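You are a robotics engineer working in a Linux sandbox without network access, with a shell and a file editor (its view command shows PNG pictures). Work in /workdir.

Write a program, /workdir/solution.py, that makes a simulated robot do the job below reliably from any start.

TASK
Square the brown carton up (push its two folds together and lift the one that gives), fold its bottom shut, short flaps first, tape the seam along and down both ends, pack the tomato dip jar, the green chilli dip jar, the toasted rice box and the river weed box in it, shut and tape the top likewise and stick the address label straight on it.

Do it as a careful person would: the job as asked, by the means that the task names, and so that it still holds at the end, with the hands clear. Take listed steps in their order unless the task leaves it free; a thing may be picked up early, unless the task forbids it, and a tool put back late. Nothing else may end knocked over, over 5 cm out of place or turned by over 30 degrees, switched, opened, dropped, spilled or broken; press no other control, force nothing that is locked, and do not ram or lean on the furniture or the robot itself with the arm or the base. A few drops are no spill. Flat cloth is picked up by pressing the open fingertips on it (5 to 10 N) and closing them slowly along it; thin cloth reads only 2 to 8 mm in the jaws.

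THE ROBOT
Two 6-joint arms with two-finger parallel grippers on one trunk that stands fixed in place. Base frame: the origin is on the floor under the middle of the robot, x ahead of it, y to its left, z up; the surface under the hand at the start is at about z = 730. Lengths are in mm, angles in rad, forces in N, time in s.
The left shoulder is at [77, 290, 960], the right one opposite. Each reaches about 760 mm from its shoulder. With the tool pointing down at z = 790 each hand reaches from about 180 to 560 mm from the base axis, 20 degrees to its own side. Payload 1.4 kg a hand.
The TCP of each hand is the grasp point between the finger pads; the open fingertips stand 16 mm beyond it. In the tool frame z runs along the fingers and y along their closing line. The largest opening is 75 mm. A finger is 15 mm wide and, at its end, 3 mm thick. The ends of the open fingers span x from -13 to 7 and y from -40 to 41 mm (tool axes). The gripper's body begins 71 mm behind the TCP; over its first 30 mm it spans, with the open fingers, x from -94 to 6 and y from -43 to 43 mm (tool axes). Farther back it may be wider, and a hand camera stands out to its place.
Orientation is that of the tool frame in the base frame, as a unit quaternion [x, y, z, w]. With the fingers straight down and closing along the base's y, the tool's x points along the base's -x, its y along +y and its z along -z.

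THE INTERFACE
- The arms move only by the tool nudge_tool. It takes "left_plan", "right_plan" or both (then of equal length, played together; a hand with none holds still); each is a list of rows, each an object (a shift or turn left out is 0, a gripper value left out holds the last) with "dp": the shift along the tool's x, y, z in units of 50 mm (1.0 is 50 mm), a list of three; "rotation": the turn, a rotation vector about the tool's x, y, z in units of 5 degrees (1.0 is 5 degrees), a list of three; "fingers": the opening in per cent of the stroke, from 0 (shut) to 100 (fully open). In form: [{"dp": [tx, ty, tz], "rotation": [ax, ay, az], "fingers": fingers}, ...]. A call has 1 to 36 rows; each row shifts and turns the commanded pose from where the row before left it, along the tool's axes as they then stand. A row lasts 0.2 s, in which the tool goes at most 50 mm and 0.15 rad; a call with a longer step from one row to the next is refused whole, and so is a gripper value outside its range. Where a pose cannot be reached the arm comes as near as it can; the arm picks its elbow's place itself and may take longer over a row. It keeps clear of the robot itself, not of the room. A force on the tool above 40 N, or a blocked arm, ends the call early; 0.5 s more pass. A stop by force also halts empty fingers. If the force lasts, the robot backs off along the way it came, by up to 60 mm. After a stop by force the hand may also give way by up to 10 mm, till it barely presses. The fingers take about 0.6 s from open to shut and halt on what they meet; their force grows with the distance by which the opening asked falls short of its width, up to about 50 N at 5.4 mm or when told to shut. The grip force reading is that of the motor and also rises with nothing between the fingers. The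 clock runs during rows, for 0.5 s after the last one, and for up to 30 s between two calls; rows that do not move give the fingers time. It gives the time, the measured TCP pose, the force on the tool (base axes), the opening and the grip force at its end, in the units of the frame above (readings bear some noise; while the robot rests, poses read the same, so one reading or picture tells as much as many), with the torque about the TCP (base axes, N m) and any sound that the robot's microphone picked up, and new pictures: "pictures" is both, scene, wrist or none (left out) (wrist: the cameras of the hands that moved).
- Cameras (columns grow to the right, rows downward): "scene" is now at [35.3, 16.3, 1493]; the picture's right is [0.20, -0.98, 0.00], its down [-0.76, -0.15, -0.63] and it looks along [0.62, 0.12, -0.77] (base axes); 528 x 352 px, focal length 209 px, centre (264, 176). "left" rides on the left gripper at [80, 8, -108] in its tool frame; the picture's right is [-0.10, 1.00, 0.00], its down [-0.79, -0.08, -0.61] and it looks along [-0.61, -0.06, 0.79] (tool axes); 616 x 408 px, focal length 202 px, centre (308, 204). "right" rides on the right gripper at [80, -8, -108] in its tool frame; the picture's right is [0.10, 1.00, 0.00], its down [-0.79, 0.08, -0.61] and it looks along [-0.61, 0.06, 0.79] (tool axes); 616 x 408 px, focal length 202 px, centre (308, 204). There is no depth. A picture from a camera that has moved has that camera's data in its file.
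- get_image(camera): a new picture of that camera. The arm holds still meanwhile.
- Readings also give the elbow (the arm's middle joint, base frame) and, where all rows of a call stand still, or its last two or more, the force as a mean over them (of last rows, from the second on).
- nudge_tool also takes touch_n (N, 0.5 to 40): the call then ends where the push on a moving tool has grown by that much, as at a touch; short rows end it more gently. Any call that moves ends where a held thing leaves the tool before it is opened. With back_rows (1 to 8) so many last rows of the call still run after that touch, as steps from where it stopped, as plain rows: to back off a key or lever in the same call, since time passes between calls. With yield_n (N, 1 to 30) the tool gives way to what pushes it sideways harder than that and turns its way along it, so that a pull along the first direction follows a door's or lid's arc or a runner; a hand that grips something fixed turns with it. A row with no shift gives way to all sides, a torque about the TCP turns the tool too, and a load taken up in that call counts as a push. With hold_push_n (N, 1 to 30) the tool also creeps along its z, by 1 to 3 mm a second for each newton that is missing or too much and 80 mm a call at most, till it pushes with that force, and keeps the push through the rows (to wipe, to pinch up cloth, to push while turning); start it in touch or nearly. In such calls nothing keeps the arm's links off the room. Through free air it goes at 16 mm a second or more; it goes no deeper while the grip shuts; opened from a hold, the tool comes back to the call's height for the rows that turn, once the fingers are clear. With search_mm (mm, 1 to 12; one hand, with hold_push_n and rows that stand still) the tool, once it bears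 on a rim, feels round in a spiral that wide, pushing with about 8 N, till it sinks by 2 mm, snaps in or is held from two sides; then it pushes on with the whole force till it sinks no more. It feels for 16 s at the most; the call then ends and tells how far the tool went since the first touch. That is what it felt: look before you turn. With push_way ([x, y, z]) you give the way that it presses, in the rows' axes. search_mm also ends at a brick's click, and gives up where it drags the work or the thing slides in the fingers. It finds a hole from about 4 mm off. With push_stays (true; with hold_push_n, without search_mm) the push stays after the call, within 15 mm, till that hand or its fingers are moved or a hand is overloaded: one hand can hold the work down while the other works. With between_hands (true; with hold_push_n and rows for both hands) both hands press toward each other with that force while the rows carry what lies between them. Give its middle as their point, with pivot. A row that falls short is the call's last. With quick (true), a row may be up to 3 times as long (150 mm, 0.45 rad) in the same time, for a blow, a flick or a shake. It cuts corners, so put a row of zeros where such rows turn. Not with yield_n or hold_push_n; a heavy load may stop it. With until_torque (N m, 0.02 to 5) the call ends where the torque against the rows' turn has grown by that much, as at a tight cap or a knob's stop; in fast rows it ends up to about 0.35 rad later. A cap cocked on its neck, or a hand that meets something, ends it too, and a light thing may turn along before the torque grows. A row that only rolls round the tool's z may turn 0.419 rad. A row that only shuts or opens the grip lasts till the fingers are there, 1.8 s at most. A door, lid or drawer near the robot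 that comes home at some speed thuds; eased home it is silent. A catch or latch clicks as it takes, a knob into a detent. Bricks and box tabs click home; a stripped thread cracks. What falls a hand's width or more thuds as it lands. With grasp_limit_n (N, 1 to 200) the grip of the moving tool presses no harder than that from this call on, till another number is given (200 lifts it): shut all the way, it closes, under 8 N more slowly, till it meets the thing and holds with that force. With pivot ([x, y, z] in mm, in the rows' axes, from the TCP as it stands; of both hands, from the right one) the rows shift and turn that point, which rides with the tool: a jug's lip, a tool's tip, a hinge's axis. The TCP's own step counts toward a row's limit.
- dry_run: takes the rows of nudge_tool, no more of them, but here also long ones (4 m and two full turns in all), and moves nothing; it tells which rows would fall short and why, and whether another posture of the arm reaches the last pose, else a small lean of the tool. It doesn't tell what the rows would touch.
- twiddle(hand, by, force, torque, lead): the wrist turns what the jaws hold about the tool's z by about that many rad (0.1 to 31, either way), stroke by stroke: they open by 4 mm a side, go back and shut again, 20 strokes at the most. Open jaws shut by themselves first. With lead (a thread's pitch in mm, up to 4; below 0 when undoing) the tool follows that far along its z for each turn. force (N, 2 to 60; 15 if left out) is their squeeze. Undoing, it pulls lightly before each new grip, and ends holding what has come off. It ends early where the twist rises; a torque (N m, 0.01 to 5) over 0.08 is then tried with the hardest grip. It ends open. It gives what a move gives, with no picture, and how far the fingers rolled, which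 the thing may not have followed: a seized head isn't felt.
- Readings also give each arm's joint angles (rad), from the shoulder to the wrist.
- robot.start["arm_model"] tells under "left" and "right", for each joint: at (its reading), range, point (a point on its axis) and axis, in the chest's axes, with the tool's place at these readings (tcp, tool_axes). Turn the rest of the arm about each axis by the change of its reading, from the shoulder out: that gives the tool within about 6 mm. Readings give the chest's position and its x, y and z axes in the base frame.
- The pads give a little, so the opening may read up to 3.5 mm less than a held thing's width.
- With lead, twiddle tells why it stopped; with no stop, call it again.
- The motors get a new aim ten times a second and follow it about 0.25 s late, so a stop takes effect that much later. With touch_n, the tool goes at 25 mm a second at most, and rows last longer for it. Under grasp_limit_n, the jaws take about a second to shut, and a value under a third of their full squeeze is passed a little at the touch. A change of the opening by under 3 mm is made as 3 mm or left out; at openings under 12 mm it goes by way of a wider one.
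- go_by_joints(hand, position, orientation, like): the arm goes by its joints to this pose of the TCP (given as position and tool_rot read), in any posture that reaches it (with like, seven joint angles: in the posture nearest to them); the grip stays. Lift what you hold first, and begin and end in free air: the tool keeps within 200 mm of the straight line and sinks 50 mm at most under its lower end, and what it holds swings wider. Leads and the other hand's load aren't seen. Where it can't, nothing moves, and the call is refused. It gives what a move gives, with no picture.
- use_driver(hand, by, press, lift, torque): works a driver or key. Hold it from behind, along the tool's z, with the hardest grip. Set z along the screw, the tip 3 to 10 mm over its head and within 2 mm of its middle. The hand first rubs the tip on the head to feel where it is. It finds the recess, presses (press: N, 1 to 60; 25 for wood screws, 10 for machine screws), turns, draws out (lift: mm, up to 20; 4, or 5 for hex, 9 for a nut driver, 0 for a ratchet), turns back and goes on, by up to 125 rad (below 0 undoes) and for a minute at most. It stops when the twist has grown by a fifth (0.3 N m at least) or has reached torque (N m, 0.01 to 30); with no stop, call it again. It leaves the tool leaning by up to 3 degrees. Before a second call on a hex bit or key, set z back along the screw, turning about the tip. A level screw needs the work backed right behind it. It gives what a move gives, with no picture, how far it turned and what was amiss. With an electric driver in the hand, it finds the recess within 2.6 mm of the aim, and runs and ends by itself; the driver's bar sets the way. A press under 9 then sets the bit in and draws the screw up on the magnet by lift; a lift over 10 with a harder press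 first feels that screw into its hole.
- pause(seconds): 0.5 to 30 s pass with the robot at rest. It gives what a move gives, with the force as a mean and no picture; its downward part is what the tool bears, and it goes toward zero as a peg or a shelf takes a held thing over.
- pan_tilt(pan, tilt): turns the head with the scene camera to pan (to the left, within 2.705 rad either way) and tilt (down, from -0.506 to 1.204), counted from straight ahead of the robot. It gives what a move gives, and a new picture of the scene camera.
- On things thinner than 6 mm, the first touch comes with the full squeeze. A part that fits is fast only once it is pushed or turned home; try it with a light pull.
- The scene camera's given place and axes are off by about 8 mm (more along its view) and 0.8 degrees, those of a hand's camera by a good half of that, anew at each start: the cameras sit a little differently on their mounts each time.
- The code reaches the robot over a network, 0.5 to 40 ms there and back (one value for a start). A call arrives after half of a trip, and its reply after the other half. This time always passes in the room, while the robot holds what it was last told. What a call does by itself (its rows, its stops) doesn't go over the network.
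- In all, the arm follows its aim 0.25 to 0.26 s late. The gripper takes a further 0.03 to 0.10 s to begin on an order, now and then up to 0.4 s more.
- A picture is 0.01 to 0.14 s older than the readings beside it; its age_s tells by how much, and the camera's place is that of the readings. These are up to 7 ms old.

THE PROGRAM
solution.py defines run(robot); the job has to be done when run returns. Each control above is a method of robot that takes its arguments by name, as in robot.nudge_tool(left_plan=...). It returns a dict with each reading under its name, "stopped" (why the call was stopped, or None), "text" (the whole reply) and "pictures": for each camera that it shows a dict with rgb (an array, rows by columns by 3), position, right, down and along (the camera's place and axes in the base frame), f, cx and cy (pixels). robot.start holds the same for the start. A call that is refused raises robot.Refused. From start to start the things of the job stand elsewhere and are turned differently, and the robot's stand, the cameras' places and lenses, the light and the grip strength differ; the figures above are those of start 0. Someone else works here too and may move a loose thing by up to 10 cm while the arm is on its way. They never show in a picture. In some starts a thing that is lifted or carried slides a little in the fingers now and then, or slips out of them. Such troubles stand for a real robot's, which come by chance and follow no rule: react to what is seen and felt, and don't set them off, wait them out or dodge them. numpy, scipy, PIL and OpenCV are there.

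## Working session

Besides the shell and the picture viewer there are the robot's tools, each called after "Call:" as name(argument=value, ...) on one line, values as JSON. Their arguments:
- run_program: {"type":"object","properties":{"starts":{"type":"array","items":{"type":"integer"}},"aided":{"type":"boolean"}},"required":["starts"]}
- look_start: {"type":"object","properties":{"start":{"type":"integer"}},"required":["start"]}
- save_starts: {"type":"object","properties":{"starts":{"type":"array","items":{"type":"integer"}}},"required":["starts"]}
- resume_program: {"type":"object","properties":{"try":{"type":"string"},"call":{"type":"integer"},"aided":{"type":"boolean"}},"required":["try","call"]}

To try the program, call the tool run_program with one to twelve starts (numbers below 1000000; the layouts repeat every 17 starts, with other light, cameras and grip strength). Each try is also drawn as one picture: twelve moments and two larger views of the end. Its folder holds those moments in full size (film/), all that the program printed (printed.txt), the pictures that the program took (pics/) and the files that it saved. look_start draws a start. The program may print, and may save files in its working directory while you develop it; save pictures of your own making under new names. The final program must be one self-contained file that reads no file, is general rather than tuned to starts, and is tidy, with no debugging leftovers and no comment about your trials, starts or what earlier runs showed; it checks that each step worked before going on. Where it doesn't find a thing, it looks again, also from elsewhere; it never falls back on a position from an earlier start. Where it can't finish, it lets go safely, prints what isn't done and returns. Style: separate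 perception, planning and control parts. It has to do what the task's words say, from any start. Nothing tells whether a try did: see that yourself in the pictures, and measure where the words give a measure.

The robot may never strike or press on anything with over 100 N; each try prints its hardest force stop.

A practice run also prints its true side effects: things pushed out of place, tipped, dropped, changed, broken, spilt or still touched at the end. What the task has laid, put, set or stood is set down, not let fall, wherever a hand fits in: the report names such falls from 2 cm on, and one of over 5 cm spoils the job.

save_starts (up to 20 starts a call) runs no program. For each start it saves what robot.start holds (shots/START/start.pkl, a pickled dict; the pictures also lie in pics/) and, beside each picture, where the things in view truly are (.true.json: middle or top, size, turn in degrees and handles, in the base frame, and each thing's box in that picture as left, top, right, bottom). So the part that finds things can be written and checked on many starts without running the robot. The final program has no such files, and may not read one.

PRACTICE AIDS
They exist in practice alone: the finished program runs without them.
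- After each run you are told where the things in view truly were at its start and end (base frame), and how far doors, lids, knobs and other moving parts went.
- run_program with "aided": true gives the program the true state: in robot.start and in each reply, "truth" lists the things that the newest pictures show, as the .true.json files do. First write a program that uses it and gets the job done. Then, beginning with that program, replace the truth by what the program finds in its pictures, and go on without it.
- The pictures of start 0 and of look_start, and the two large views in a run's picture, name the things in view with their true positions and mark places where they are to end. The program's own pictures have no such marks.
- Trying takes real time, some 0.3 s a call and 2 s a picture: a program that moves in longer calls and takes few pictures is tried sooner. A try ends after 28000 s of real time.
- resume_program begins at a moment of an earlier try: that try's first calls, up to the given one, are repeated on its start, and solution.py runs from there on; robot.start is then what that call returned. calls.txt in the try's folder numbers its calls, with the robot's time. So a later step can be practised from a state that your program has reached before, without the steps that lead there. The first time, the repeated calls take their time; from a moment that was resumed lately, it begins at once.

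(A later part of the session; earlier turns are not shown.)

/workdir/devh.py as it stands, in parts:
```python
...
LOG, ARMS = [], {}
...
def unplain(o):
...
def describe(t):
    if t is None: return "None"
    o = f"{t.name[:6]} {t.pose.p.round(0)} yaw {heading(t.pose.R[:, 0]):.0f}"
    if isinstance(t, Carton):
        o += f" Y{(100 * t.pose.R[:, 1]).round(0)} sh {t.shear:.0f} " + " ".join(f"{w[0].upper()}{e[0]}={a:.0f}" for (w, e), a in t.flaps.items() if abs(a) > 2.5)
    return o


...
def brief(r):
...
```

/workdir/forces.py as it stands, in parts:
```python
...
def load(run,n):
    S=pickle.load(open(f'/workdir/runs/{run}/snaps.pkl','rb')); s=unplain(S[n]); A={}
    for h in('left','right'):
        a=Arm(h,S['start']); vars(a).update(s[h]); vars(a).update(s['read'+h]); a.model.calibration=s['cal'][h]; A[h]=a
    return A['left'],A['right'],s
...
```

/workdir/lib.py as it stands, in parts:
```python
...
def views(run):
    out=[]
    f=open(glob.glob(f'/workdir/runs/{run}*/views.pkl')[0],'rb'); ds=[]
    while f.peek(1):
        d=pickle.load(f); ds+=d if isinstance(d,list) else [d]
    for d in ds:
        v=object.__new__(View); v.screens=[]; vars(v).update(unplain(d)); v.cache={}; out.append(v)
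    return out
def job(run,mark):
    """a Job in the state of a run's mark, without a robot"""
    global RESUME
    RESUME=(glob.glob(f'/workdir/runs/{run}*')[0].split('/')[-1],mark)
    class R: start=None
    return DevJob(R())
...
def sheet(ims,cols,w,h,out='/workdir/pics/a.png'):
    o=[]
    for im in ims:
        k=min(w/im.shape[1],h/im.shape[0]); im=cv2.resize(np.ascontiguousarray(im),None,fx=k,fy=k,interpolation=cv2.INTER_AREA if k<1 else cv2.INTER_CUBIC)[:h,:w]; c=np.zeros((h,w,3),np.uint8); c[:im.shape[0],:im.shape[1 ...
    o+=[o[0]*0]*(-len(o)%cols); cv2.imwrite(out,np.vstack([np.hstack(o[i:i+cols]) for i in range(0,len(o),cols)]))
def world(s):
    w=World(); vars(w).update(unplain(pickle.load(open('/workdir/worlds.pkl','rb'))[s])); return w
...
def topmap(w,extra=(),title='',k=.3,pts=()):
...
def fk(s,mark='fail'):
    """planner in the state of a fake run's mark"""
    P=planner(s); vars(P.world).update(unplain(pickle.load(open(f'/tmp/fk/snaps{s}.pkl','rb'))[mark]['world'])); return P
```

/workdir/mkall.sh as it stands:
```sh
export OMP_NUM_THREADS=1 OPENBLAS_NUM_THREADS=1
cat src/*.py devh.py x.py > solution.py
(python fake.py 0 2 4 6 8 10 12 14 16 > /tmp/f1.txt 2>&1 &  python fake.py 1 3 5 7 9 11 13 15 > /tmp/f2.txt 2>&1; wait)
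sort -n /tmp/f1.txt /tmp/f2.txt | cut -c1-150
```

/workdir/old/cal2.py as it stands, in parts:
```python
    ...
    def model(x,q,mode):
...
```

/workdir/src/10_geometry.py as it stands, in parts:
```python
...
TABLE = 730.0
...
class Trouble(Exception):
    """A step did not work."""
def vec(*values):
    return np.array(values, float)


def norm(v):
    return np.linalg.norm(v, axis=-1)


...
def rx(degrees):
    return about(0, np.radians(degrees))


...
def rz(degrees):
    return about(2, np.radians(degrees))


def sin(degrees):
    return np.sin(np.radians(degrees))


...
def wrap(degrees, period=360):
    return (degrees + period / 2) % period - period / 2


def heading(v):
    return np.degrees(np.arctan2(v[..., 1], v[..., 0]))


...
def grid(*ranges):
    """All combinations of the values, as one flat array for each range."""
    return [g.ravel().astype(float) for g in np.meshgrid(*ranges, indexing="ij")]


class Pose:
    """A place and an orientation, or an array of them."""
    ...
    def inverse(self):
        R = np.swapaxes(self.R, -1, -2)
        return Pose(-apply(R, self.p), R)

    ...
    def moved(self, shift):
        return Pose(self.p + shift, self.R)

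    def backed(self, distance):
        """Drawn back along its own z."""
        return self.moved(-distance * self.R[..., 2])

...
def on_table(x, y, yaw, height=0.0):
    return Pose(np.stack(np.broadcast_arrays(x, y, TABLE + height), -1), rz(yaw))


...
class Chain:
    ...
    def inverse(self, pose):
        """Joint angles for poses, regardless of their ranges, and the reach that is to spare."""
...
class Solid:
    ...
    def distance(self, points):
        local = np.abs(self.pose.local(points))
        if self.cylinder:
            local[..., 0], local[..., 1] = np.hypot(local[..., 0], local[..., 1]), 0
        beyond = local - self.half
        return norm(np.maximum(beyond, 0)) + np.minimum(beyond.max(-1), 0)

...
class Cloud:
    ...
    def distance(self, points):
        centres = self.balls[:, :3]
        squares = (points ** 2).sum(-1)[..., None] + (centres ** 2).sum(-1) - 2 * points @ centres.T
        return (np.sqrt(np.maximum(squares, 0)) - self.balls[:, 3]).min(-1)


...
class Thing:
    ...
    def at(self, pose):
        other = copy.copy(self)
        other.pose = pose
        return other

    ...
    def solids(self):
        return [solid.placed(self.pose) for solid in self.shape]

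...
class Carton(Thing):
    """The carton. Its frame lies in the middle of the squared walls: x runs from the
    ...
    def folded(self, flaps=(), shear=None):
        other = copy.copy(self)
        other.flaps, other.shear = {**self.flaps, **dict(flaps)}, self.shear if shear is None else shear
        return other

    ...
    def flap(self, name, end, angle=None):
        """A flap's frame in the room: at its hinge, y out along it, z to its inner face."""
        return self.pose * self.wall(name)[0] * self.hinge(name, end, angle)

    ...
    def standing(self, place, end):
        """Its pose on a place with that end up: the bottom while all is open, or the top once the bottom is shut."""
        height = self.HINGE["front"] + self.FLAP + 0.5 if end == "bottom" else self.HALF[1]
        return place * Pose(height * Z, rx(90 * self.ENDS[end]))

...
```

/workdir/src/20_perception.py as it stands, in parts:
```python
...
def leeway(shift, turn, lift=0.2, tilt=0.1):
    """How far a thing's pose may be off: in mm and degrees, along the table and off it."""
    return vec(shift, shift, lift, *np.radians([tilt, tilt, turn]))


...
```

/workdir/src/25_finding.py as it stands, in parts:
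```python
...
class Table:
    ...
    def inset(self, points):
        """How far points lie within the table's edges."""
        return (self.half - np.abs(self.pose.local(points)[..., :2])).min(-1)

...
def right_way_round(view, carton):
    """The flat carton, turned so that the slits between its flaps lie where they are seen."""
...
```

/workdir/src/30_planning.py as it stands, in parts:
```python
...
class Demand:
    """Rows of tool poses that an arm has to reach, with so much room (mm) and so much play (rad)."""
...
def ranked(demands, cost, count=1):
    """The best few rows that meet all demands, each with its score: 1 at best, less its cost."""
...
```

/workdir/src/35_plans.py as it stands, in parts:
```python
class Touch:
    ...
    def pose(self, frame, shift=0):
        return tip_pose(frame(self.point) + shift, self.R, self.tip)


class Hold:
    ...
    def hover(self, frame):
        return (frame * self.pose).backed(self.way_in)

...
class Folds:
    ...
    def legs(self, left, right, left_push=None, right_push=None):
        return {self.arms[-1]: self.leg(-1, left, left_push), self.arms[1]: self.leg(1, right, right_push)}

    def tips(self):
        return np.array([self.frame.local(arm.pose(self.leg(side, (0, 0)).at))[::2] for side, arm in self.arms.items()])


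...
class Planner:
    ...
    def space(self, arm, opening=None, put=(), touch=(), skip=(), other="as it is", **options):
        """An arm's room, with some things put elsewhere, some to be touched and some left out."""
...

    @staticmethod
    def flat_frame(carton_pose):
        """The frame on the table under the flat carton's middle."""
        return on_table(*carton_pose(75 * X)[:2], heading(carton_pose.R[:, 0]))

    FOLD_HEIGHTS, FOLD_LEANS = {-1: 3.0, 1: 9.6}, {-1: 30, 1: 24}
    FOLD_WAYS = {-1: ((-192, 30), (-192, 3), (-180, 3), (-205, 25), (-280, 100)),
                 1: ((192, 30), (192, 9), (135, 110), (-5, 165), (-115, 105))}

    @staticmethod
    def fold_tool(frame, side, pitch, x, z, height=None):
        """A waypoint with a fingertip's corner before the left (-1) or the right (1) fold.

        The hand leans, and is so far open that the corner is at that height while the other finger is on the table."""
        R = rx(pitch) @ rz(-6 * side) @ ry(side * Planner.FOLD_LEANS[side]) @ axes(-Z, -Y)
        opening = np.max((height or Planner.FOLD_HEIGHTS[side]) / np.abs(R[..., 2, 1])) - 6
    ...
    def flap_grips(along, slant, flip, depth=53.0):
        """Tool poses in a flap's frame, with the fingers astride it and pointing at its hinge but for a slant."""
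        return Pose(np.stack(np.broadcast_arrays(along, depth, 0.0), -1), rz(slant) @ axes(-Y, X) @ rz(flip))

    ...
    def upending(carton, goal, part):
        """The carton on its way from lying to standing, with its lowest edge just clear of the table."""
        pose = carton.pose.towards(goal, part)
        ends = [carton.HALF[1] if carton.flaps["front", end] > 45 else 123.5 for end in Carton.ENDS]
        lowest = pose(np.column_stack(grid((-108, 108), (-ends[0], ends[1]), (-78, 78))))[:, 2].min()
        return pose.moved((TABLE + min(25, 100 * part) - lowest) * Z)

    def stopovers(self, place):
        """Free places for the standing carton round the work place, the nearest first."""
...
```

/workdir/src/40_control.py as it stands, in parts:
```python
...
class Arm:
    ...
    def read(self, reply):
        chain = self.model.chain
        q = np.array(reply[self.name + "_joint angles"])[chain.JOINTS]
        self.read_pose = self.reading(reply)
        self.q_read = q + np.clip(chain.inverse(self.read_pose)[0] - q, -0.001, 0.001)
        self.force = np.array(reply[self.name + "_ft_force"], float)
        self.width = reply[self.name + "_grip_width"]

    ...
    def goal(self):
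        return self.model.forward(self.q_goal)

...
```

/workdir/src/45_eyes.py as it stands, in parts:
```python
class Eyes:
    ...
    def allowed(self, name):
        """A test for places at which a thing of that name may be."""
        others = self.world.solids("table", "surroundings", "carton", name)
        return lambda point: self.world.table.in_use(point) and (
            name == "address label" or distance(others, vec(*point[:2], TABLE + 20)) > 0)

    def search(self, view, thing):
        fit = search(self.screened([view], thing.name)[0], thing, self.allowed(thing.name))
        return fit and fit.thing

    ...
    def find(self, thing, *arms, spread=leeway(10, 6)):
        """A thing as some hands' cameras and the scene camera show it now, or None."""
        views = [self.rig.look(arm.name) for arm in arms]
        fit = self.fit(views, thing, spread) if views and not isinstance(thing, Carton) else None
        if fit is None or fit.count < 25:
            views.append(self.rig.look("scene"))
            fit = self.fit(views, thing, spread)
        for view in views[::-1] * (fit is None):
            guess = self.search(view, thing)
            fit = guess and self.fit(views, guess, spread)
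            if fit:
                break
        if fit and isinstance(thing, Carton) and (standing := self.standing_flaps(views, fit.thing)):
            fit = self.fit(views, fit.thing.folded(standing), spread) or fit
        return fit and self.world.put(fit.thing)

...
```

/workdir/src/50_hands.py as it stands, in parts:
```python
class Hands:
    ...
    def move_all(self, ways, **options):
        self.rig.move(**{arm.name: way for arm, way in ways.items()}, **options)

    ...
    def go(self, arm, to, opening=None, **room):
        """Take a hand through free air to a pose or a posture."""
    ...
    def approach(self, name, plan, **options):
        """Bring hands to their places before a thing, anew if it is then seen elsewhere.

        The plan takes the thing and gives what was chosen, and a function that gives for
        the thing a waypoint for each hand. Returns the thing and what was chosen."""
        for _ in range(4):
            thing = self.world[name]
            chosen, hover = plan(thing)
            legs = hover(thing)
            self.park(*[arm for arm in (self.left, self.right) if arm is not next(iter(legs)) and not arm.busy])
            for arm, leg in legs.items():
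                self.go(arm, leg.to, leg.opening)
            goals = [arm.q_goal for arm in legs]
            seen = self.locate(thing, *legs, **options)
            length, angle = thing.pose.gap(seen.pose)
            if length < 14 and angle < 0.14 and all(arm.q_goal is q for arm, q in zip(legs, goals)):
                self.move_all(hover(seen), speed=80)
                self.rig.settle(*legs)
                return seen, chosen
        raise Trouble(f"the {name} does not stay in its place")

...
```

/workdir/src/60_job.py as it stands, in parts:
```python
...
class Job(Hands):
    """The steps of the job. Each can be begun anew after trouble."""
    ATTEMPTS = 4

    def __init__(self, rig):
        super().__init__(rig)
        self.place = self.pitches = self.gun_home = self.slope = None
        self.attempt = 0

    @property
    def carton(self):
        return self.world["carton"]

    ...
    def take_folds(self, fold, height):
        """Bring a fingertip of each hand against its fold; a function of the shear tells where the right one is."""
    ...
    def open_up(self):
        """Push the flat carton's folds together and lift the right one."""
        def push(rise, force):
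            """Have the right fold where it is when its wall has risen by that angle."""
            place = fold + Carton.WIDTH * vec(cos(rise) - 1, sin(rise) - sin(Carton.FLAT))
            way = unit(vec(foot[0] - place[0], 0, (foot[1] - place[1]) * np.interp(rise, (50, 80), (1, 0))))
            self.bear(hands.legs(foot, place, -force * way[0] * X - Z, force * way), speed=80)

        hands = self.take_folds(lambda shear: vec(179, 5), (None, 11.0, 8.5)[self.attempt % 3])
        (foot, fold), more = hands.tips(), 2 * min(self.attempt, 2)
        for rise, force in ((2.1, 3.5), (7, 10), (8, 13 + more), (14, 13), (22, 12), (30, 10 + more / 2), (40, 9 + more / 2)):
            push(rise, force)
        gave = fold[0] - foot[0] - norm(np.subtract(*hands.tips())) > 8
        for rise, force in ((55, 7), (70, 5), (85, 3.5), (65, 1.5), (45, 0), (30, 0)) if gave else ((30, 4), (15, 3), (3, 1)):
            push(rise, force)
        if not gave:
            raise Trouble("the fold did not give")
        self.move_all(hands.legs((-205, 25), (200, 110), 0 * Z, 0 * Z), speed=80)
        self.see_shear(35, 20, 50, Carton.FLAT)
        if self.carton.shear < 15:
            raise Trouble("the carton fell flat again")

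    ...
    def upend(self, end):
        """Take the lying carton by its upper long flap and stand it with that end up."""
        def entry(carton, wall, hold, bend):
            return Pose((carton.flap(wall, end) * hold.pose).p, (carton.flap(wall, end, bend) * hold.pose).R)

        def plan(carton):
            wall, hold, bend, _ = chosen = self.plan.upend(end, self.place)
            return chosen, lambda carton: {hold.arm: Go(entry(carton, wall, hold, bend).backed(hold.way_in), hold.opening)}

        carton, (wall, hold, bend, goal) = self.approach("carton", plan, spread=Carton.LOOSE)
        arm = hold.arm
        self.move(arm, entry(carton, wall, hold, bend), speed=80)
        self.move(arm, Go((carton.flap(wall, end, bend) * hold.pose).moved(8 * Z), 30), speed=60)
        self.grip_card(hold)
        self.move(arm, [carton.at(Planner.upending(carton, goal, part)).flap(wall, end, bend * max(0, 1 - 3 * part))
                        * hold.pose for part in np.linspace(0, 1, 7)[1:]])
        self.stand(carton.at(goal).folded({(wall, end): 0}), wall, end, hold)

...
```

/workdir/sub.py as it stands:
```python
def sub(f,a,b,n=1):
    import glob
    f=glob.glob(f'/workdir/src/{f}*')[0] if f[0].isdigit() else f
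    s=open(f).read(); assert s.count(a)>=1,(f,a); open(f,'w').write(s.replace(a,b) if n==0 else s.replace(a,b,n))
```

```bash
cd /workdir && sed -n '/def upending/,/def shift/p' src/35_plans.py; awk -F'[][]' '$2>=262' runs/117_start3/log.txt | grep -E "carton|plan"| cut -c1-190; ls runs/117_start3/film; sed -n '245,251p' runs/117_start3/calls.txt | cut -c1-120; for s in 10 14 6; do awk '/== square/,0' runs/117_start$s/log.txt | grep -A14 "plan upend" | grep -E "plan|w2\.|TRUE" | cut -c1-150; done
```

```text
    def upending(carton, goal, part):
        """The carton on its way from lying to standing, with its lowest edge just clear of the table."""
        pose = carton.pose.towards(goal, part)
        ends = [carton.HALF[1] if carton.flaps["front", end] > 45 else 123.5 for end in Carton.ENDS]
        lowest = pose(np.column_stack(grid((-108, 108), (-ends[0], ends[1]), (-78, 78))))[:, 2].min()
        return pose.moved((TABLE + min(25, 100 * part) - lowest) * Z)

    def stopovers(self, place):
        """Free places for the standing carton round the work place, the nearest first."""
        x, y, yaw = grid(range(-80, 41, 40), (-60, -25, 0, 25, 60), (0, 25, 50))
        places = Pose(place.p + np.column_stack([x, y, 0 * x]), rz(yaw) @ place.R)
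        foot = places[:, None](np.column_stack(grid((-108, -54, 0, 54, 108), (-78, 0, 78), (20,))))
        room = np.minimum(distance(self.world.solids("table", "carton"), foot) - 10, self.world.table.inset(foot) - 2).min(1)
        order = np.argsort(np.hypot(x, y) + 2 * yaw)
        return [places[i] for i in order if room[i] > 0]

    def upend(self, end, place):
        """How a hand takes the lying carton by its upper long flap to stand it with that end up.

        Returns the wall, the hold in the flap's frame, the flap's bend at the start, and the goal."""
        carton, options = self.world["carton"], []
        wall = max(("front", "back"), key=lambda name: carton.flap(name, end, 0).p[2])
        along, slant, flip, bend = grid(range(-45, 46, 15), range(-70, 71, 10), (0, 180), (-12, -20, -28, -35, -45, -55))
        bend, grips = np.minimum(bend, carton.flaps[wall, end]), self.flap_grips(along, slant, flip)
        entry = Pose((carton.flap(wall, end) * grips).p, (carton.flap(wall, end, bend) * grips).R)
        for arm in (self.left, self.right):
            demand = Demand(self.space(arm, 70, other=None), [entry.backed(back) for back in (55, 25, 0)], 8, 0.15)
            cost = np.interp(-bend, (0, 35, 55), (0, 0.23, 1.2)) + np.abs(along) / 300 + np.abs(slant) / 500
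            found = ranked([demand], cost, 120)
            rows, merit = np.array([row for row, _ in found], int), np.array([score for _, score in found])
            for k, stop in enumerate(self.stopovers(place)[:30] * bool(found)):
                goal = carton.standing(stop, end)
                way = [carton.at(self.upending(carton, goal, part)).flap(wall, end, bend[rows] * max(0, 1 - 3 * part))
                       * grips[rows] for part in (0, 0.17, 0.33, 0.67, 1)]
                final = carton.at(goal).flap(wall, end, 0) * grips[rows]
                demand = Demand(self.space(arm, 26, skip=[carton.name], other=None), way + [final, final.backed(60)], 12, 0.15)
                options += [(score - 0.3 * (k > 0) - k / 200, Hold(arm, grips[rows[i]], 70, 55), bend[rows[i]], goal)
                            for i, score in ranked([demand], -merit)]
        return (wall, *best_of(options, "stand the carton up"))

    PINCH, PINCH_AT = 5.0, vec(0, -21, -38)
    TIPPING = ((0, 0, 0), (20, 5, 0), (39, 10, 0), (50, 0, 10), (50, 25, 0), (58, 55, 0), (66, 80, 0), (78, 95, 0), (90, 100, -3))

    def tipping(self, carton):
        """The poses through which the upturned carton goes from standing to lying on its far wall.

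        It turns between two fingertips: first by its weight, as it is lifted, and then on its far edge, as it is lowered.
        A step is its angle, the fingertips' way from the robot, and its height over the table."""
        angle, away, height = vec(*self.TIPPING).T
        R, place = carton.pose.R @ rx(-angle), self.place_of(carton)
        depth = apply(R, self.PINCH_AT - (0, 123.5, Carton.HALF[2]))[:, 2]
        axis = carton.pose(self.PINCH_AT) * (1, 1, 0) + np.outer(away, place.R[:, 1]) + np.outer(TABLE + depth + height, Z)
        return Pose(axis, R) * Pose(-self.PINCH_AT)

    def pinch(self, at, frames):
        """A fingertip of each hand on an end wall of the carton, which goes through some poses."""
        carton, touches, half = self.world["carton"], {}, len(frames.p) // 2
        for arm, side in ((self.right, 1), (self.left, -1)):
            point, way = at + side * Carton.HALF[0] * X, -side * carton.pose.R[:, 0]
            R = aims(arm, carton.pose(point), range(0, 81, 8), range(-48, 49, 8), range(-120, 121, 10))
            R = R[apply(np.swapaxes(R, 1, 2), way)[:, 0] > 0.08]
            touch = Touch(point, R, foremost(R, way))
            demands = [Demand(self.space(arm, 0, touch=[carton.at(frames[i])], other=None),
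                              [touch.pose(frames[i], back * side * frames[i].R[:, 0]) for back in (0, 35 * (i <= 0))], 8, 0.2)
                       for i in (0, half // 2, half, 3 * half // 2, -1)]
            leading = [arm.model.leading(touch.pose(frames[i]), self.PINCH * way, touch.tip) for i in (0, half, -1)]
            demands.append(Demand(Space(arm.model, 0, []), leading, 5, 0.08))
            row = choose("pinch the carton", demands, leading[0].gap(touch.pose(frames[0]))[0] / 200 + slipperiness(R, way))
            touches[arm] = Touch(point, R[row], touch.tip[row])
        return touches

    def shift(self, end, goal):
[277] plan move_away 0.3s None
[277] plan pulls 0.1s 
[279] plan move_away 0.3s None
[279] plan pulls 0.1s 
[280] plan shift 0.0s front Hold(right <[ 0. 53.  0.] x[ 77. -64.   0.] z[-64. -77.   0.]> 40)
[283] find ['right'] carton [465. -27. 856.] yaw -27 Y[  -1.    1. -100.] sh 74 Bb=-14 | moved [-4.  1.  2.] | TRUE carton [468. -27. 854.] yaw -28 Y[   0.    0. -100.] sh 74 Bb=-12
[295] find ['right'] carton [ 484. -127.  855.] yaw -49 Y[  -1.    0. -100.] sh 74 Bb=-14 | moved [-1.  3.  2.] | TRUE carton [ 488. -127.  854.] yaw -50 Y[  -0.   -0. -100.] sh 75 Bb=-12
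00_0s.png
01_26s.png
02_67s.png
03_89s.png
04_125s.png
05_153s.png
06_208s.png
07_249s.png
08_307s.png
09_326s.png
10_329s.png
11_349s.png
245 290.4 s nudge_tool
246 294.1 s nudge_tool
247 295.2 s nudge_tool
248 295.9 s nudge_tool
249 297.1 s nudge_tool
250 297.9 s nudge_tool
251 299.0 s nudge_tool
[219] plan upend 0.4s back Hold(left <[ 0. 53.  0.] x[-77. -64.   0.] z[ 64. -77.   0.]> 70) -28.0 <[ 440. -105.  854.] x[ 64. -77.   0.] z[77. 64.  0
[222] find ['left'] carton [444. -98. 811.] yaw -83 Y[99. 12. -0.] sh 83 Fb=3 Lb=3 Lt=3 | moved [ 6. -4.  1.] | TRUE carton [446. -98. 809.] yaw -84 Y
[228]      L [ 369. -139.  915.] lag[-4.  2. -0.] w2.6
[229]      L [519. -75. 965.] lag[-2. -3.  2.] w2.6
[230]      L [521. -76. 950.] lag[-4. -2. -7.] w2.6
[231]      L [520. -77. 950.] lag[-4. -1. -8.] w2.6
[232]      L [521. -80. 951.] lag[-4.  1. -9.] w2.6
[281] plan upend 0.2s back Hold(left <[-15.  53.   0.] x[-87. -50.   0.] z[ 50. -87.   0.]> 70) -35.0 <[ 445. -105.  854.] x[100.   0.   0.] z[  0. 10
[284] find ['left'] carton [495. -55. 810.] yaw -95 Y[100.  -9.  -1.] sh 82 Rt=6 Lb=3 Lt=6 | moved [-1. -1. -0.] | TRUE carton [494. -56. 809.] yaw -9
[289]      L [417. -65. 924.] lag[-3.  5. -8.] w2.7
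[290]      L [461. -32. 967.] lag[-3.  2. -1.] w2.7
[291]      L [462. -32. 955.] lag[ -3.   2. -14.] w2.7
[292]      L [464. -30. 956.] lag[ -5.   1. -16.] w2.7
[293]      L [463. -33. 956.] lag[ -5.   3. -16.] w2.7
[297] find ['left'] carton [ 449. -109.  855.] yaw 0 Y[  -0.   -1. -100.] sh 83 Ft=3 Rb=-4 Rt=-3 Bb=-6 | moved [ 4. -4.  1.] | TRUE carton [ 452. -111
[204] plan upend 0.3s back Hold(left <[ 0. 53.  0.] x[-50. -87.   0.] z[ 87. -50.   0.]> 70) -12.0 <[ 495. -130.  854.] x[ 64. -77.   0.] z[77. 64.  0
[207] find ['left'] carton [ 505. -160.  814.] yaw -96 Y[ 99. -11.  -0.] sh 83 Rt=3 Lt=4 | moved [ 4. -4.  1.] | TRUE carton [ 510. -159.  809.] yaw -
[212]      L [ 411. -188.  908.] lag[-1.  1. -2.] w2.5
[213]      L [ 571. -104.  971.] lag[ 3. -3.  1.] w2.5
[214]      L [ 574. -105.  954.] lag[ 0. -2. -8.] w2.5
[215]      L [ 573. -106.  949.] lag[ 0. -0. -2.] w2.5
[219] find ['left'] carton [ 494. -125.  854.] yaw -51 Y[   1.   -2. -100.] sh 79 Ft=3 | moved [-1.  5.  1.] | TRUE carton [ 499. -126.  854.] yaw -50
```

```bash
cd /workdir && cat > /tmp/e.py <<'EOF'
from sub import sub
s = open('src/35_plans.py').read()
a, b = s.index("    def upending(carton, goal, part):"), s.index("    def stopovers(self, place):")
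new = '''    def upending(carton, end, goal, part):
        """The carton on its way from lying to standing with an end up.

        Its lowest edge is carried to its place and set down while the carton hangs in balance; then it rolls over that edge."""
        sign, carried = Carton.ENDS[end], min(1, part / 0.6)
        upper = np.sign(carton.pose.R[2, 2])
        edge = vec(0, sign * (TABLE - goal.p[2]), -upper * Carton.HALF[2])
        turn = wrap(heading(goal.R[:, 0]) - heading(carton.pose.R[:, 0]))
        R = rz(turn * carried) @ carton.pose.R @ rx(90 * sign * upper * part)
        point = carton.pose(edge) + (goal(edge) - carton.pose(edge)) * carried + 15 * sin(180 * carried) * Z
        return Pose(point, R) * Pose(-edge)

'''
open('src/35_plans.py','w').write(s[:a] + new + s[b:])
sub('35', "self.upending(carton, goal, part)", "self.upending(carton, end, goal, part)")
sub('35', "for part in (0, 0.17, 0.33, 0.67, 1)]", "for part in (0, 0.15, 0.3, 0.6, 0.8)]")
sub('35', '''        room = np.minimum(distance(self.world.solids("table", "carton"), foot) - 10, self.world.table.inset(foot) - 2).min(1)
''', '''        leaning = places[:, None](np.column_stack(grid((-108, -54, 0, 54, 108), (-115, -78, 0, 78), (50,))))
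        room = np.minimum(distance(self.world.solids("table", "carton"), np.hstack([foot, leaning])).min(1) - 10,
                          self.world.table.inset(foot).min(1) - 2)
''')
sub('60', '''Planner.upending(carton, goal, part)).flap(wall, end, bend * max(0, 1 - 3 * part))
                        * hold.pose for part in np.linspace(0, 1, 7)[1:]])''', '''Planner.upending(carton, end, goal, part)).flap(wall, end, bend * max(0, 1 - 3 * part))
                        * hold.pose for part in np.linspace(0.1, 0.9, 9)], speed=120)''')
sub('35', "(192, 9), (135, 110), (-5, 165)", "(192, 9), (165, 105), (-5, 165)")
sub('60', "hands.legs((-205, 25), (200, 110), 0 * Z, 0 * Z)", "hands.legs((-205, 25), (165, 105), 0 * Z, 0 * Z)")
sub('60', '''        hands = self.take_folds(lambda shear: vec(179, 5), (None, 11.0, 8.5)[self.attempt % 3])
        (foot, fold), more = hands.tips(), 2 * min(self.attempt, 2)
        for rise, force in ((2.1, 3.5), (7, 10), (8, 13 + more), (14, 13), (22, 12), (30, 10 + more / 2), (40, 9 + more / 2)):
            push(rise, force)
        gave = fold[0] - foot[0] - norm(np.subtract(*hands.tips())) > 8
        for rise, force in ((55, 7), (70, 5), (85, 3.5), (65, 1.5), (45, 0), (30, 0)) if gave else ((30, 4), (15, 3), (3, 1)):
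            push(rise, force)
        if not gave:
            raise Trouble("the fold did not give")
''', '''        def gave():
            return fold[0] - foot[0] - norm(np.subtract(*hands.tips())) > 6

        hands = self.take_folds(lambda shear: vec(179, 5), (None, 11.0, 8.5)[self.attempt % 3])
        foot, fold = hands.tips()
        push(Carton.FLAT, 3.5)
        push(7, 10)
        for rise, force in ((8, 13), (14, 13), (22, 12), (30, 10), (36, 9), (43, 8)):
            push(rise, force if gave() else 14 + self.attempt)
        if not gave():
            for rise, force in ((30, 4), (15, 3), (3, 1)):
                push(rise, force)
            raise Trouble("the fold did not give")
        for rise, force in ((55, 7), (70, 5), (85, 3.5), (65, 1.5), (45, 0), (30, 0)):
            push(rise, force)
''')
sub('60', "ATTEMPTS = 4", "ATTEMPTS = 5")
sub('50', '''            if length < 14 and angle < 0.14 and all(arm.q_goal is q for arm, q in zip(legs, goals)):
                self.move_all(hover(seen), speed=80)
''', '''            if length < 14 and angle < 0.14:
                for (arm, leg), q in zip(hover(seen).items(), goals):
                    if arm.q_goal is not q:
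                        self.go(arm, leg.to, leg.opening)
                self.move_all(hover(seen), speed=80)
''')
sub('45', '''        for view in views[::-1] * (fit is None):
            guess = self.search(view, thing)
''', '''        if fit is None and isinstance(thing, Carton):
            fit = self.fit(views, thing, 3 * spread, 50)
            fit = fit and self.fit(views, fit.thing, spread)
        for view in views[::-1] * (fit is None):
            guess = self.search(view, thing)
''')
EOF
python /tmp/e.py; cat > /tmp/s.py <<'EOF'
from lib import *
V=views('117_start1'); j=job('117_start1','square')
v=[v for v in V if v.n==241][0]
P=on_table(486,-112,-51); c=j.carton.folded(shear=67); c=c.at(c.standing(P,'bottom'))
for dx,dy in ((0,0),(-20,-20),(50,0),(0,90),(-40,40),(60,60),(80,-20)):
    t=c.at(c.pose.moved(vec(dx,dy,0)))
    f=j.eyes.fit([v],t,Carton.LOOSE); g=j.eyes.fit([v],t,3*Carton.LOOSE,50); k=j.eyes.fit([v],t,leeway(30,6),50); 
    print((t.pose.p-(502,-78,854)).round(0),[(x.thing.pose.p.round(0),round(x.quality,2),round(x.thing.shear)) if x else None for x in (f,g,k)])
s=search(v,c,j.eyes.allowed('carton')); print(describe(s.thing),s.quality)
s=search(v,c,j.eyes.allowed('carton'),range(-45,46,9)); print(describe(s.thing),s.quality)
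EOF
python - < /tmp/s.py
```

```text
[-16. -34.  -0.] [None, (array([499., -78., 855.]), np.float64(0.93), 69), (array([493., -72., 854.]), np.float64(0.86), 67)]
[-36. -54.  -0.] [None, None, (array([492., -72., 854.]), np.float64(0.86), 67)]
[ 34. -34.  -0.] [None, (array([502., -79., 853.]), np.float64(0.92), 70), (array([493., -72., 854.]), np.float64(0.86), 67)]
[-16.  56.  -0.] [None, (array([498., -77., 855.]), np.float64(0.93), 69), (array([492., -71., 854.]), np.float64(0.86), 67)]
[-56.   6.  -0.] [(array([486., -74., 855.]), np.float64(0.86), 68), (array([497., -77., 855.]), np.float64(0.93), 69), (array([492., -71., 854.]), np.float64(0.86), 67)]
[44. 26. -0.] [None, (array([501., -78., 854.]), np.float64(0.92), 70), (array([493., -71., 854.]), np.float64(0.86), 67)]
[ 64. -54.  -0.] [None, (array([544., -98., 855.]), np.float64(0.68), 78), (array([494., -72., 854.]), np.float64(0.86), 67)]
carton [575. -96. 854.] yaw -88 Y[  -0.   -0. -100.] sh 67 Fb=8 Bb=-5 Bt=-4 Lb=5 Lt=3 0.5892857142857143
carton [496. -73. 854.] yaw -52 Y[  -0.   -0. -100.] sh 67 Fb=8 Bb=-5 Bt=-4 Lb=5 Lt=3 0.8482758620689655
```

```bash
cd /workdir && sed -n '/def find_table/,$p' src/45_eyes.py
```

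```text
    def find_table(self):
        """Find the table and what can be seen on it. Returns the picture."""
        for pan, tilt in self.HEAD:
            self.rig.call("pan_tilt", pan=pan, tilt=tilt)
            view = self.rig.look("scene")
            try:
                self.world.set_table(Table(view))
            except Trouble:
                continue
            for kind in (Carton(), Gun(), Label(), *GOODS):
                self.discover(view, kind)
            return view
        raise Trouble("the table was not found")

    def discover(self, view, kind):
        thing = self.search(view, kind)
        if isinstance(thing, Carton):
            thing = right_way_round(view, thing)
        if isinstance(thing, Label):
            thing = thing.at(thing.pose * Pose(R=rz(180 * (thing.pose.R[:, 1] @ self.world.table.pose.R[:, 0] < 0))))
            self.world.put(thing.feeder())
        return thing and self.world.put(thing)

    def calibrate(self, first, views):
        """Calibrate with the things that stayed put from a first scene picture to now. False if the carton did not."""
        last, things = self.rig.look("scene"), []
        for name in ("carton", "tape gun", "address label", *[good.name for good in GOODS]):
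            fits = [name in self.world.things and self.fit([view], self.world[name]) for view in (first, last)]
            if all(fits) and np.all(np.less(fits[0].thing.pose.gap(fits[1].thing.pose), (4, 0.1))):
                things.append(self.world[name])
            elif name == "carton":
                return False
        views, before = [first, *views], first.pose
        first.screens = []
        if len(self.rig.calibration.fit(views, things[:1], 18)) < 0.6 * len(views):
            return False
        for thing in things[1:]:
            thing.pose = Pose(first.at_height(first.project(thing.pose.p, before)[0], thing.pose.p[2]), thing.pose.R)
        for doubt in (5, 2):
            self.rig.calibration.fit(views, things, doubt)
        if "address label" in self.world.things:
            self.world.put(self.world["address label"].feeder())
        for arm in self.rig.arms.values():
            arm.q_goal = arm.model.true_joints(arm.q_command)
        return True
```

```bash
cd /workdir && cat > /tmp/e.py <<'EOF'
from sub import sub
sub('45', "fit = self.fit(views, thing, 3 * spread, 50)", "fit = self.fit(views, thing, leeway(30, 6), 50)")
sub('45', '''            thing = right_way_round(view, thing)
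''', '''            thing = right_way_round(view, thing)
            thing.turns = range(-45, 46, 9)
''')
sub('45', '''            rough = search(view, guess, self.allowed("carton"), range(-45, 46, 9))
            fits = [self.fit([view], start, Carton.LOOSE) for start in [guess] + ([rough.thing] if rough else [])]
''', '''            fits = [self.fit([view], start, Carton.LOOSE) for start in (guess, self.search(view, guess)) if start]
''')
sub('25', "def search(view, thing, allowed, turns=None):", "def search(view, thing, allowed):")
sub('25', "for turn in thing.turns if turns is None else turns:", "for turn in thing.turns:")
EOF
python /tmp/e.py; grep -n "search(" src/*.py | cut -c1-140; : > x.py; time ./mkall.sh
```

```text
src/25_finding.py:74:def search(view, thing, allowed):
src/45_eyes.py:21:    def search(self, view, thing):
src/45_eyes.py:22:        fit = search(self.screened([view], thing.name)[0], thing, self.allowed(thing.name))
src/45_eyes.py:41:            guess = self.search(view, thing)
src/45_eyes.py:65:                self.world.put(self.search(view, self.world[name]) or self.world[name])
src/45_eyes.py:71:            fits = [self.fit([view], start, Carton.LOOSE) for start in (guess, self.search(view, guess)) if start]
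src/45_eyes.py:117:        thing = self.search(view, kind)
0 26s ok calls 617
1 22s ok calls 639
2 6s [174] !! tape1 Trouble('no way was found to turn the tape gun') tape:3093 take_gun:3079 approach:2527 approach:3076 <lambda>:3093 gun_turn_for:19
3 25s ok calls 696
4 18s ok calls 682
5 21s ok calls 656
6 22s ok calls 619
7 24s ok calls 636
8 3s [85] !! up1 Trouble('no way was found to stand the carton up') set_up:2846 upend:2858 approach:2527 plan:2855 wrapped:3489 upend:1612 best_of:130
9 23s ok calls 634
10 26s ok calls 625
11 25s ok calls 654
12 27s ok calls 661
13 23s ok calls 650
14 5s [117] !! up1 Trouble('no way was found to stand the carton up') set_up:2846 upend:2858 approach:2527 plan:2855 wrapped:3489 upend:1612 best_of:1
15 28s ok calls 647
16 24s ok calls 695
real	3m10.831s
user	5m39.677s
sys	0m5.310s
```

```bash
cd /workdir && cat > /tmp/s.py <<'EOF'
from lib import *
ims=[]
for s in (8,14):
    P=fk(s); sn=unplain(pickle.load(open(f'/tmp/fk/snaps{s}.pkl','rb'))['square']); place=sn['job']['place']
    st=P.stopovers(place); print(s,len(st),brief(place),describe(P.world['carton']),[(p.p[:2].round(0),round(heading(p.R[:,0]))) for p in st[:6]])
    ims.append(topmap(P.world,P.world['carton'].at(P.world['carton'].standing(place,'bottom')).solids(),s,.45))
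sheet(ims,2,480,345)
EOF
python - < /tmp/s.py; sed -n '/def work_room/,/def flat_frame/p' src/35_plans.py
```

```text
8 35 <[ 485. -130.  730.] x[ 64. -77.   0.] z[  0.   0. 100.]> carton [494. -86. 811.] yaw -97 Y[ 99. -12.   0.] sh 90  [(array([ 485., -130.]), -50), (array([ 485., -155.]), -50), (array([ 485., -105.]), -50), (array([ 525., -130.]), -50), (array([ 525., -155.]), -50), (array([ 525., -105.]), -50)]
14 35 <[ 485. -130.  730.] x[ 64. -77.   0.] z[  0.   0. 100.]> carton [485. -40. 811.] yaw -90 Y[100.  -0.  -0.] sh 90  [(array([ 485., -130.]), -50), (array([ 485., -155.]), -50), (array([ 485., -105.]), -50), (array([ 525., -130.]), -50), (array([ 525., -155.]), -50), (array([ 525., -105.]), -50)]
    def work_room(self, place):
        """The room that goods have to leave free for the standing carton, and for taking up the gun."""
        return [block((-128, 128), (-100, 150), (0, 200)).placed(place),
                block((-230, 130), (-150, 130), (0, 200)).placed(self.world["tape gun"].pose), *self.far_room(place)]

    @staticmethod
    def far_room(place):
        """The room in which goods would be out of reach behind the standing carton."""
        return [block((545, 900), (-700, -10), (TABLE, TABLE + 200)), block((-128, 128), (90, 170), (0, 200)).placed(place)]

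    @staticmethod
    def flat_frame(carton_pose):
```

View /workdir/pics/a.png

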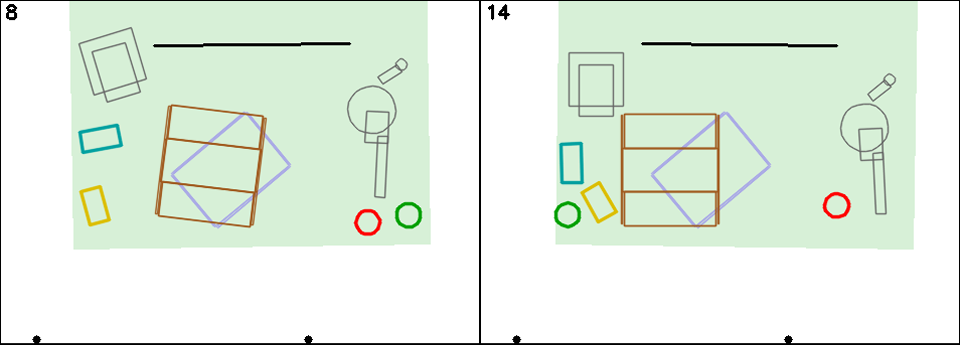

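```bash
cd /workdir && cat > /tmp/s.py <<'EOF'
from lib import *
for s in (8,14,1):
    P=fk(s,'square'); sn=unplain(pickle.load(open(f'/tmp/fk/snaps{s}.pkl','rb'))['square']); place=sn['job']['place']
    carton=P.world['carton']; end='bottom'; wall='back'
    along, slant, flip, bend = grid(range(-45, 46, 15), range(-70, 71, 10), (0, 180), (-12, -20, -28, -35, -45, -55))
    grips=P.flap_grips(along,slant,flip); entry = Pose((carton.flap(wall, end) * grips).p, (carton.flap(wall, end, bend) * grips).R)
    for arm in (P.left,P.right):
        found=ranked([Demand(P.space(arm, 70, other=None), [entry.backed(back) for back in (55, 25, 0)], 8, 0.15)],np.interp(-bend, (0, 35, 55), (0, 0.23, 1.2)),120)
        rows=np.array([r for r,_ in found],int); print(s,arm.name,len(rows))
        if not len(rows): continue
        res=[]
        for stop in P.stopovers(place)[:30]:
            goal=carton.standing(stop,end)
            way=[carton.at(P.upending(carton, end, goal, part)).flap(wall, end, bend[rows] * max(0, 1 - 3 * part))* grips[rows] for part in (0,.15,.3,.45,.6,.8,1)]
            m=np.array([arm.model.inverse(w)[1] for w in way]); i=np.argmax(m.min(0))
            res.append((m.min(0).max(),stop.p[:2].round(0),round(heading(stop.R[:,0])),along[rows[i]],slant[rows[i]],bend[rows[i]],(100*m[:,i]).round(0),[w[i].p.round(0) for w in way][2:5]))
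        for r in sorted(res,key=lambda r:-r[0])[:2]: print('  ',*r)
EOF
python - < /tmp/s.py
```

```text
8 left 120
   -0.038488289430809175 [485. -70.] -50 -15.0 30.0 -35.0 [40. 71. 78. 41.  7. 13. -4.] [array([ 394., -133.,  989.]), array([ 404., -136., 1005.]), array([ 410., -113., 1003.])]
   -0.2867523136036084 [ 485. -105.] -50 -15.0 30.0 -35.0 [ 40.  75.  77.  12. -29. -16. -25.] [array([ 394., -150.,  989.]), array([ 404., -162., 1005.]), array([ 410., -148., 1003.])]
8 right 120
   0.08165160233201729 [ 485. -190.] -50 -15.0 20.0 -35.0 [54. 43.  9. 14. 23. 28.  8.] [array([ 394., -193.,  989.]), array([ 404., -226., 1005.]), array([ 410., -233., 1003.])]
   0.027842216023506783 [485. -70.] -25 -45.0 20.0 -35.0 [54. 46.  9. 18.  3. 10. 10.] [array([ 401., -144.,  989.]), array([ 413., -152., 1005.]), array([ 409., -128., 1003.])]
14 left 120
   -0.19310404969066042 [485. -70.] -50 0.0 30.0 -35.0 [ 35.  70.  74.  33.  -8.  -3. -19.] [array([ 396., -124.,  989.]), array([ 410., -135., 1005.]), array([ 420., -124., 1003.])]
   -0.4414186299661836 [ 485. -105.] -50 0.0 30.0 -35.0 [ 35.  74.  73.   4. -44. -32. -41.] [array([ 396., -141.,  989.]), array([ 410., -161., 1005.]), array([ 420., -159., 1003.])]
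14 right 120
   0.08224566405232747 [ 485. -190.] -50 -15.0 20.0 -28.0 [43. 37.  9. 15. 23. 28.  8.] [array([ 391., -170.,  989.]), array([ 403., -212., 1005.]), array([ 410., -233., 1003.])]
   0.02825238533367136 [485. -70.] -25 -45.0 20.0 -35.0 [54. 47. 11. 19.  3. 10. 11.] [array([ 398., -121.,  989.]), array([ 411., -139., 1005.]), array([ 408., -128., 1003.])]
1 left 120
   0.6415429628036996 [445. -70.] -50 0.0 40.0 -45.0 [64. 87. 78. 74. 64. 77. 70.] [array([ 347., -176.,  990.]), array([ 365., -162., 1005.]), array([ 380., -125., 1003.])]
   0.6239784616694268 [ 445. -105.] -50 0.0 50.0 -55.0 [ 62.  78.  93.  87.  84. 100. 100.] [array([ 347., -194.,  991.]), array([ 365., -188., 1005.]), array([ 380., -160., 1003.])]
1 right 105
   0.16895172823595117 [ 445. -155.] -50 -30.0 40.0 -45.0 [19. 46. 22. 17. 26. 61. 17.] [array([ 337., -191.,  990.]), array([ 350., -199., 1005.]), array([ 361., -187., 1003.])]
   0.1298695846496467 [ 485. -190.] -50 -30.0 40.0 -45.0 [19. 46. 16. 13. 23. 43. 26.] [array([ 357., -208.,  990.]), array([ 380., -226., 1005.]), array([ 401., -222., 1003.])]
```

```bash
cd /workdir && sed -n '/^class Demand/,$p' src/30_planning.py; cat > /tmp/e.py <<'EOF'
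from sub import sub
sub('35', "found = ranked([demand], cost, 120)", "found = ranked([demand], cost, 500)")
sub('35', "self.stopovers(place)[:30]", "self.stopovers(place)[:45]")
sub('35', "grid(range(-80, 41, 40), (-60, -25, 0, 25, 60), (0, 25, 50))", "grid((-80, -40, -20, 0, 40), (-60, -25, 0, 25, 60), (0, 25, 50))")
EOF
python /tmp/e.py; cat > /tmp/s.py <<'EOF'
from lib import *
for s in range(17):
    P=fk(s,'square'); sn=unplain(pickle.load(open(f'/tmp/fk/snaps{s}.pkl','rb'))['square']); place=sn['job']['place']
    try: P.upend('bottom',place); print(s,describe(P.world['carton'])[7:35],LOG[-1][15:])
    except Trouble as e: print(s,e)
EOF
python - < /tmp/s.py
```

```text
class Demand:
    """Rows of tool poses that an arm has to reach, with so much room (mm) and so much play (rad)."""

    def __init__(self, space, poses, room=15.0, play=0.25):
        self.space, self.room = space, room
        self.q, margin = space.model.inverse(Pose.stack(poses, 1))
        self.suppleness = np.minimum(margin.min(1) / play, 1)
        self.suppleness[np.abs(np.diff(self.q, axis=1)).max((1, 2), initial=0) > 2.0] = -1

    def roominess(self, rows):
        return self.space.clearance(self.q[rows]).min(1) / self.room

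    def merits(self):
        """How well each row is met: 1 at best, and not above 0 if it is not."""
        merit, reached = self.suppleness.copy(), np.nonzero(self.suppleness > 0)[0]
        for rows in np.split(reached, range(0, len(reached), 200))[1:]:
            merit[rows] = np.minimum(merit[rows], self.roominess(rows))
        return merit


def ranked(demands, cost, count=1):
    """The best few rows that meet all demands, each with its score: 1 at best, less its cost."""
    merit = np.min([demand.suppleness for demand in demands], 0)
    cost = np.broadcast_to(cost, merit.shape)
    order = np.nonzero((merit > 0) & np.isfinite(cost))[0]
    order, best = order[np.argsort((cost - merit)[order], kind="stable")], []
    for first in range(0, len(order), 60):
        rows = order[first:first + 60]
        if len(best) == count and (merit - cost)[rows[0]] <= best[-1][1]:
            break
        for demand in demands:
            if len(rows):
                merit[rows] = np.minimum(merit[rows], demand.roominess(rows))
                rows = rows[merit[rows] > 0]
        best = sorted(best + list(zip(rows, (merit - cost)[rows])), key=lambda pair: -pair[1])[:count]
    return best


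def best_of(options, what):
    """The rest of the option whose first item, its score, is the highest."""
    if not options:
        raise Trouble(f"no way was found to {what}")
    return max(options, key=lambda option: option[0])[1:]


def choose(what, demands, cost):
    return best_of([(score, row) for row, score in ranked(demands, cost)], what)[0]
0 [ 458. -133.  811.] yaw -115 0.9s back Hold(left <[ 0. 53.  0.] x[-50. -87.   0.] z[ 87. -50.   0.]> 70) -35.0 <[ 485. -130.  854.] x[ 64. -77.   0.] z[77. 64.  0.]>
1 [ 425. -145.  811.] yaw -90  0.4s back Hold(left <[ 0. 53.  0.] x[-64. -77.   0.] z[ 77. -64.   0.]> 70) -35.0 <[ 485. -130.  854.] x[ 64. -77.   0.] z[77. 64.  0.]>
2 [428. -57. 811.] yaw -104 Y[ 0.4s back Hold(left <[ 0. 53.  0.] x[-77. -64.   0.] z[ 64. -77.   0.]> 70) -55.0 <[ 465. -105.  854.] x[ 64. -77.   0.] z[77. 64.  0.]>
3 [421. -85. 811.] yaw -87 Y[1 0.3s back Hold(left <[-15.  53.   0.] x[-87. -50.   0.] z[ 50. -87.   0.]> 70) -35.0 <[445. -70. 854.] x[ 64. -77.   0.] z[77. 64.  0.]>
4 [ 440. -115.  811.] yaw -90  0.3s back Hold(left <[ 0. 53.  0.] x[-77. -64.   0.] z[ 64. -77.   0.]> 70) -35.0 <[500. -70. 854.] x[ 64. -77.   0.] z[77. 64.  0.]>
5 [440. -70. 811.] yaw -90 Y[1 0.2s back Hold(left <[ 0. 53.  0.] x[-77. -64.   0.] z[ 64. -77.   0.]> 70) -45.0 <[490. -70. 854.] x[ 64. -77.   0.] z[77. 64.  0.]>
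6 [ 503. -148.  811.] yaw -92  0.5s back Hold(left <[ 0. 53.  0.] x[-50. -87.   0.] z[ 87. -50.   0.]> 70) -12.0 <[ 495. -130.  854.] x[ 64. -77.   0.] z[77. 64.  0.]>
7 [ 438. -177.  811.] yaw -102 0.5s back Hold(left <[ 0. 53.  0.] x[-64. -77.   0.] z[ 77. -64.   0.]> 70) -35.0 <[ 485. -130.  854.] x[ 64. -77.   0.] z[77. 64.  0.]>
8 [494. -86. 811.] yaw -97 Y[  0.4s back Hold(left <[-15.  53.   0.] x[-87. -50.   0.] z[ 50. -87.   0.]> 70) -35.0 <[465. -70. 854.] x[ 64. -77.   0.] z[77. 64.  0.]>
9 [ 425. -115.  811.] yaw -90  0.3s back Hold(left <[ 0. 53.  0.] x[-77. -64.   0.] z[ 64. -77.   0.]> 70) -35.0 <[ 465. -105.  854.] x[ 64. -77.   0.] z[77. 64.  0.]>
10 [422. -87. 811.] yaw -76 Y[9 0.4s back Hold(left <[ 0. 53.  0.] x[-64. -77.   0.] z[ 77. -64.   0.]> 70) -35.0 <[ 480. -130.  854.] x[ 64. -77.   0.] z[77. 64.  0.]>
11 [425. -40. 811.] yaw -90 Y[1 0.2s back Hold(left <[-15.  53.   0.] x[-87. -50.   0.] z[ 50. -87.   0.]> 70) -45.0 <[445. -70. 854.] x[ 64. -77.   0.] z[77. 64.  0.]>
12 [422. -57. 811.] yaw -76 Y[9 0.3s back Hold(left <[ 0. 53.  0.] x[-77. -64.   0.] z[ 64. -77.   0.]> 70) -35.0 <[ 465. -105.  854.] x[ 64. -77.   0.] z[77. 64.  0.]>
13 [ 500. -115.  811.] yaw -90  0.5s back Hold(left <[ 0. 53.  0.] x[-64. -77.   0.] z[ 77. -64.   0.]> 70) -35.0 <[ 510. -130.  854.] x[ 64. -77.   0.] z[77. 64.  0.]>
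14 [485. -40. 811.] yaw -90 Y[1 0.3s back Hold(left <[15. 53.  0.] x[-77. -64.   0.] z[ 64. -77.   0.]> 70) -45.0 <[485. -70. 854.] x[ 64. -77.   0.] z[77. 64.  0.]>
15 [428. -27. 811.] yaw -104 Y[ 0.4s back Hold(left <[-15.  53.   0.] x[-87. -50.   0.] z[ 50. -87.   0.]> 70) -55.0 <[445. -70. 854.] x[ 64. -77.   0.] z[77. 64.  0.]>
16 [419.   2. 811.] yaw -74 Y[9 0.3s back Hold(left <[-15.  53.   0.] x[-87. -50.   0.] z[ 50. -87.   0.]> 70) -35.0 <[445. -70. 854.] x[ 64. -77.   0.] z[77. 64.  0.]>
```

```bash
cd /workdir && echo "TRIES=3" > x.py; cat src/*.py devh.py x.py > solution.py
```

```text
(no output)
```

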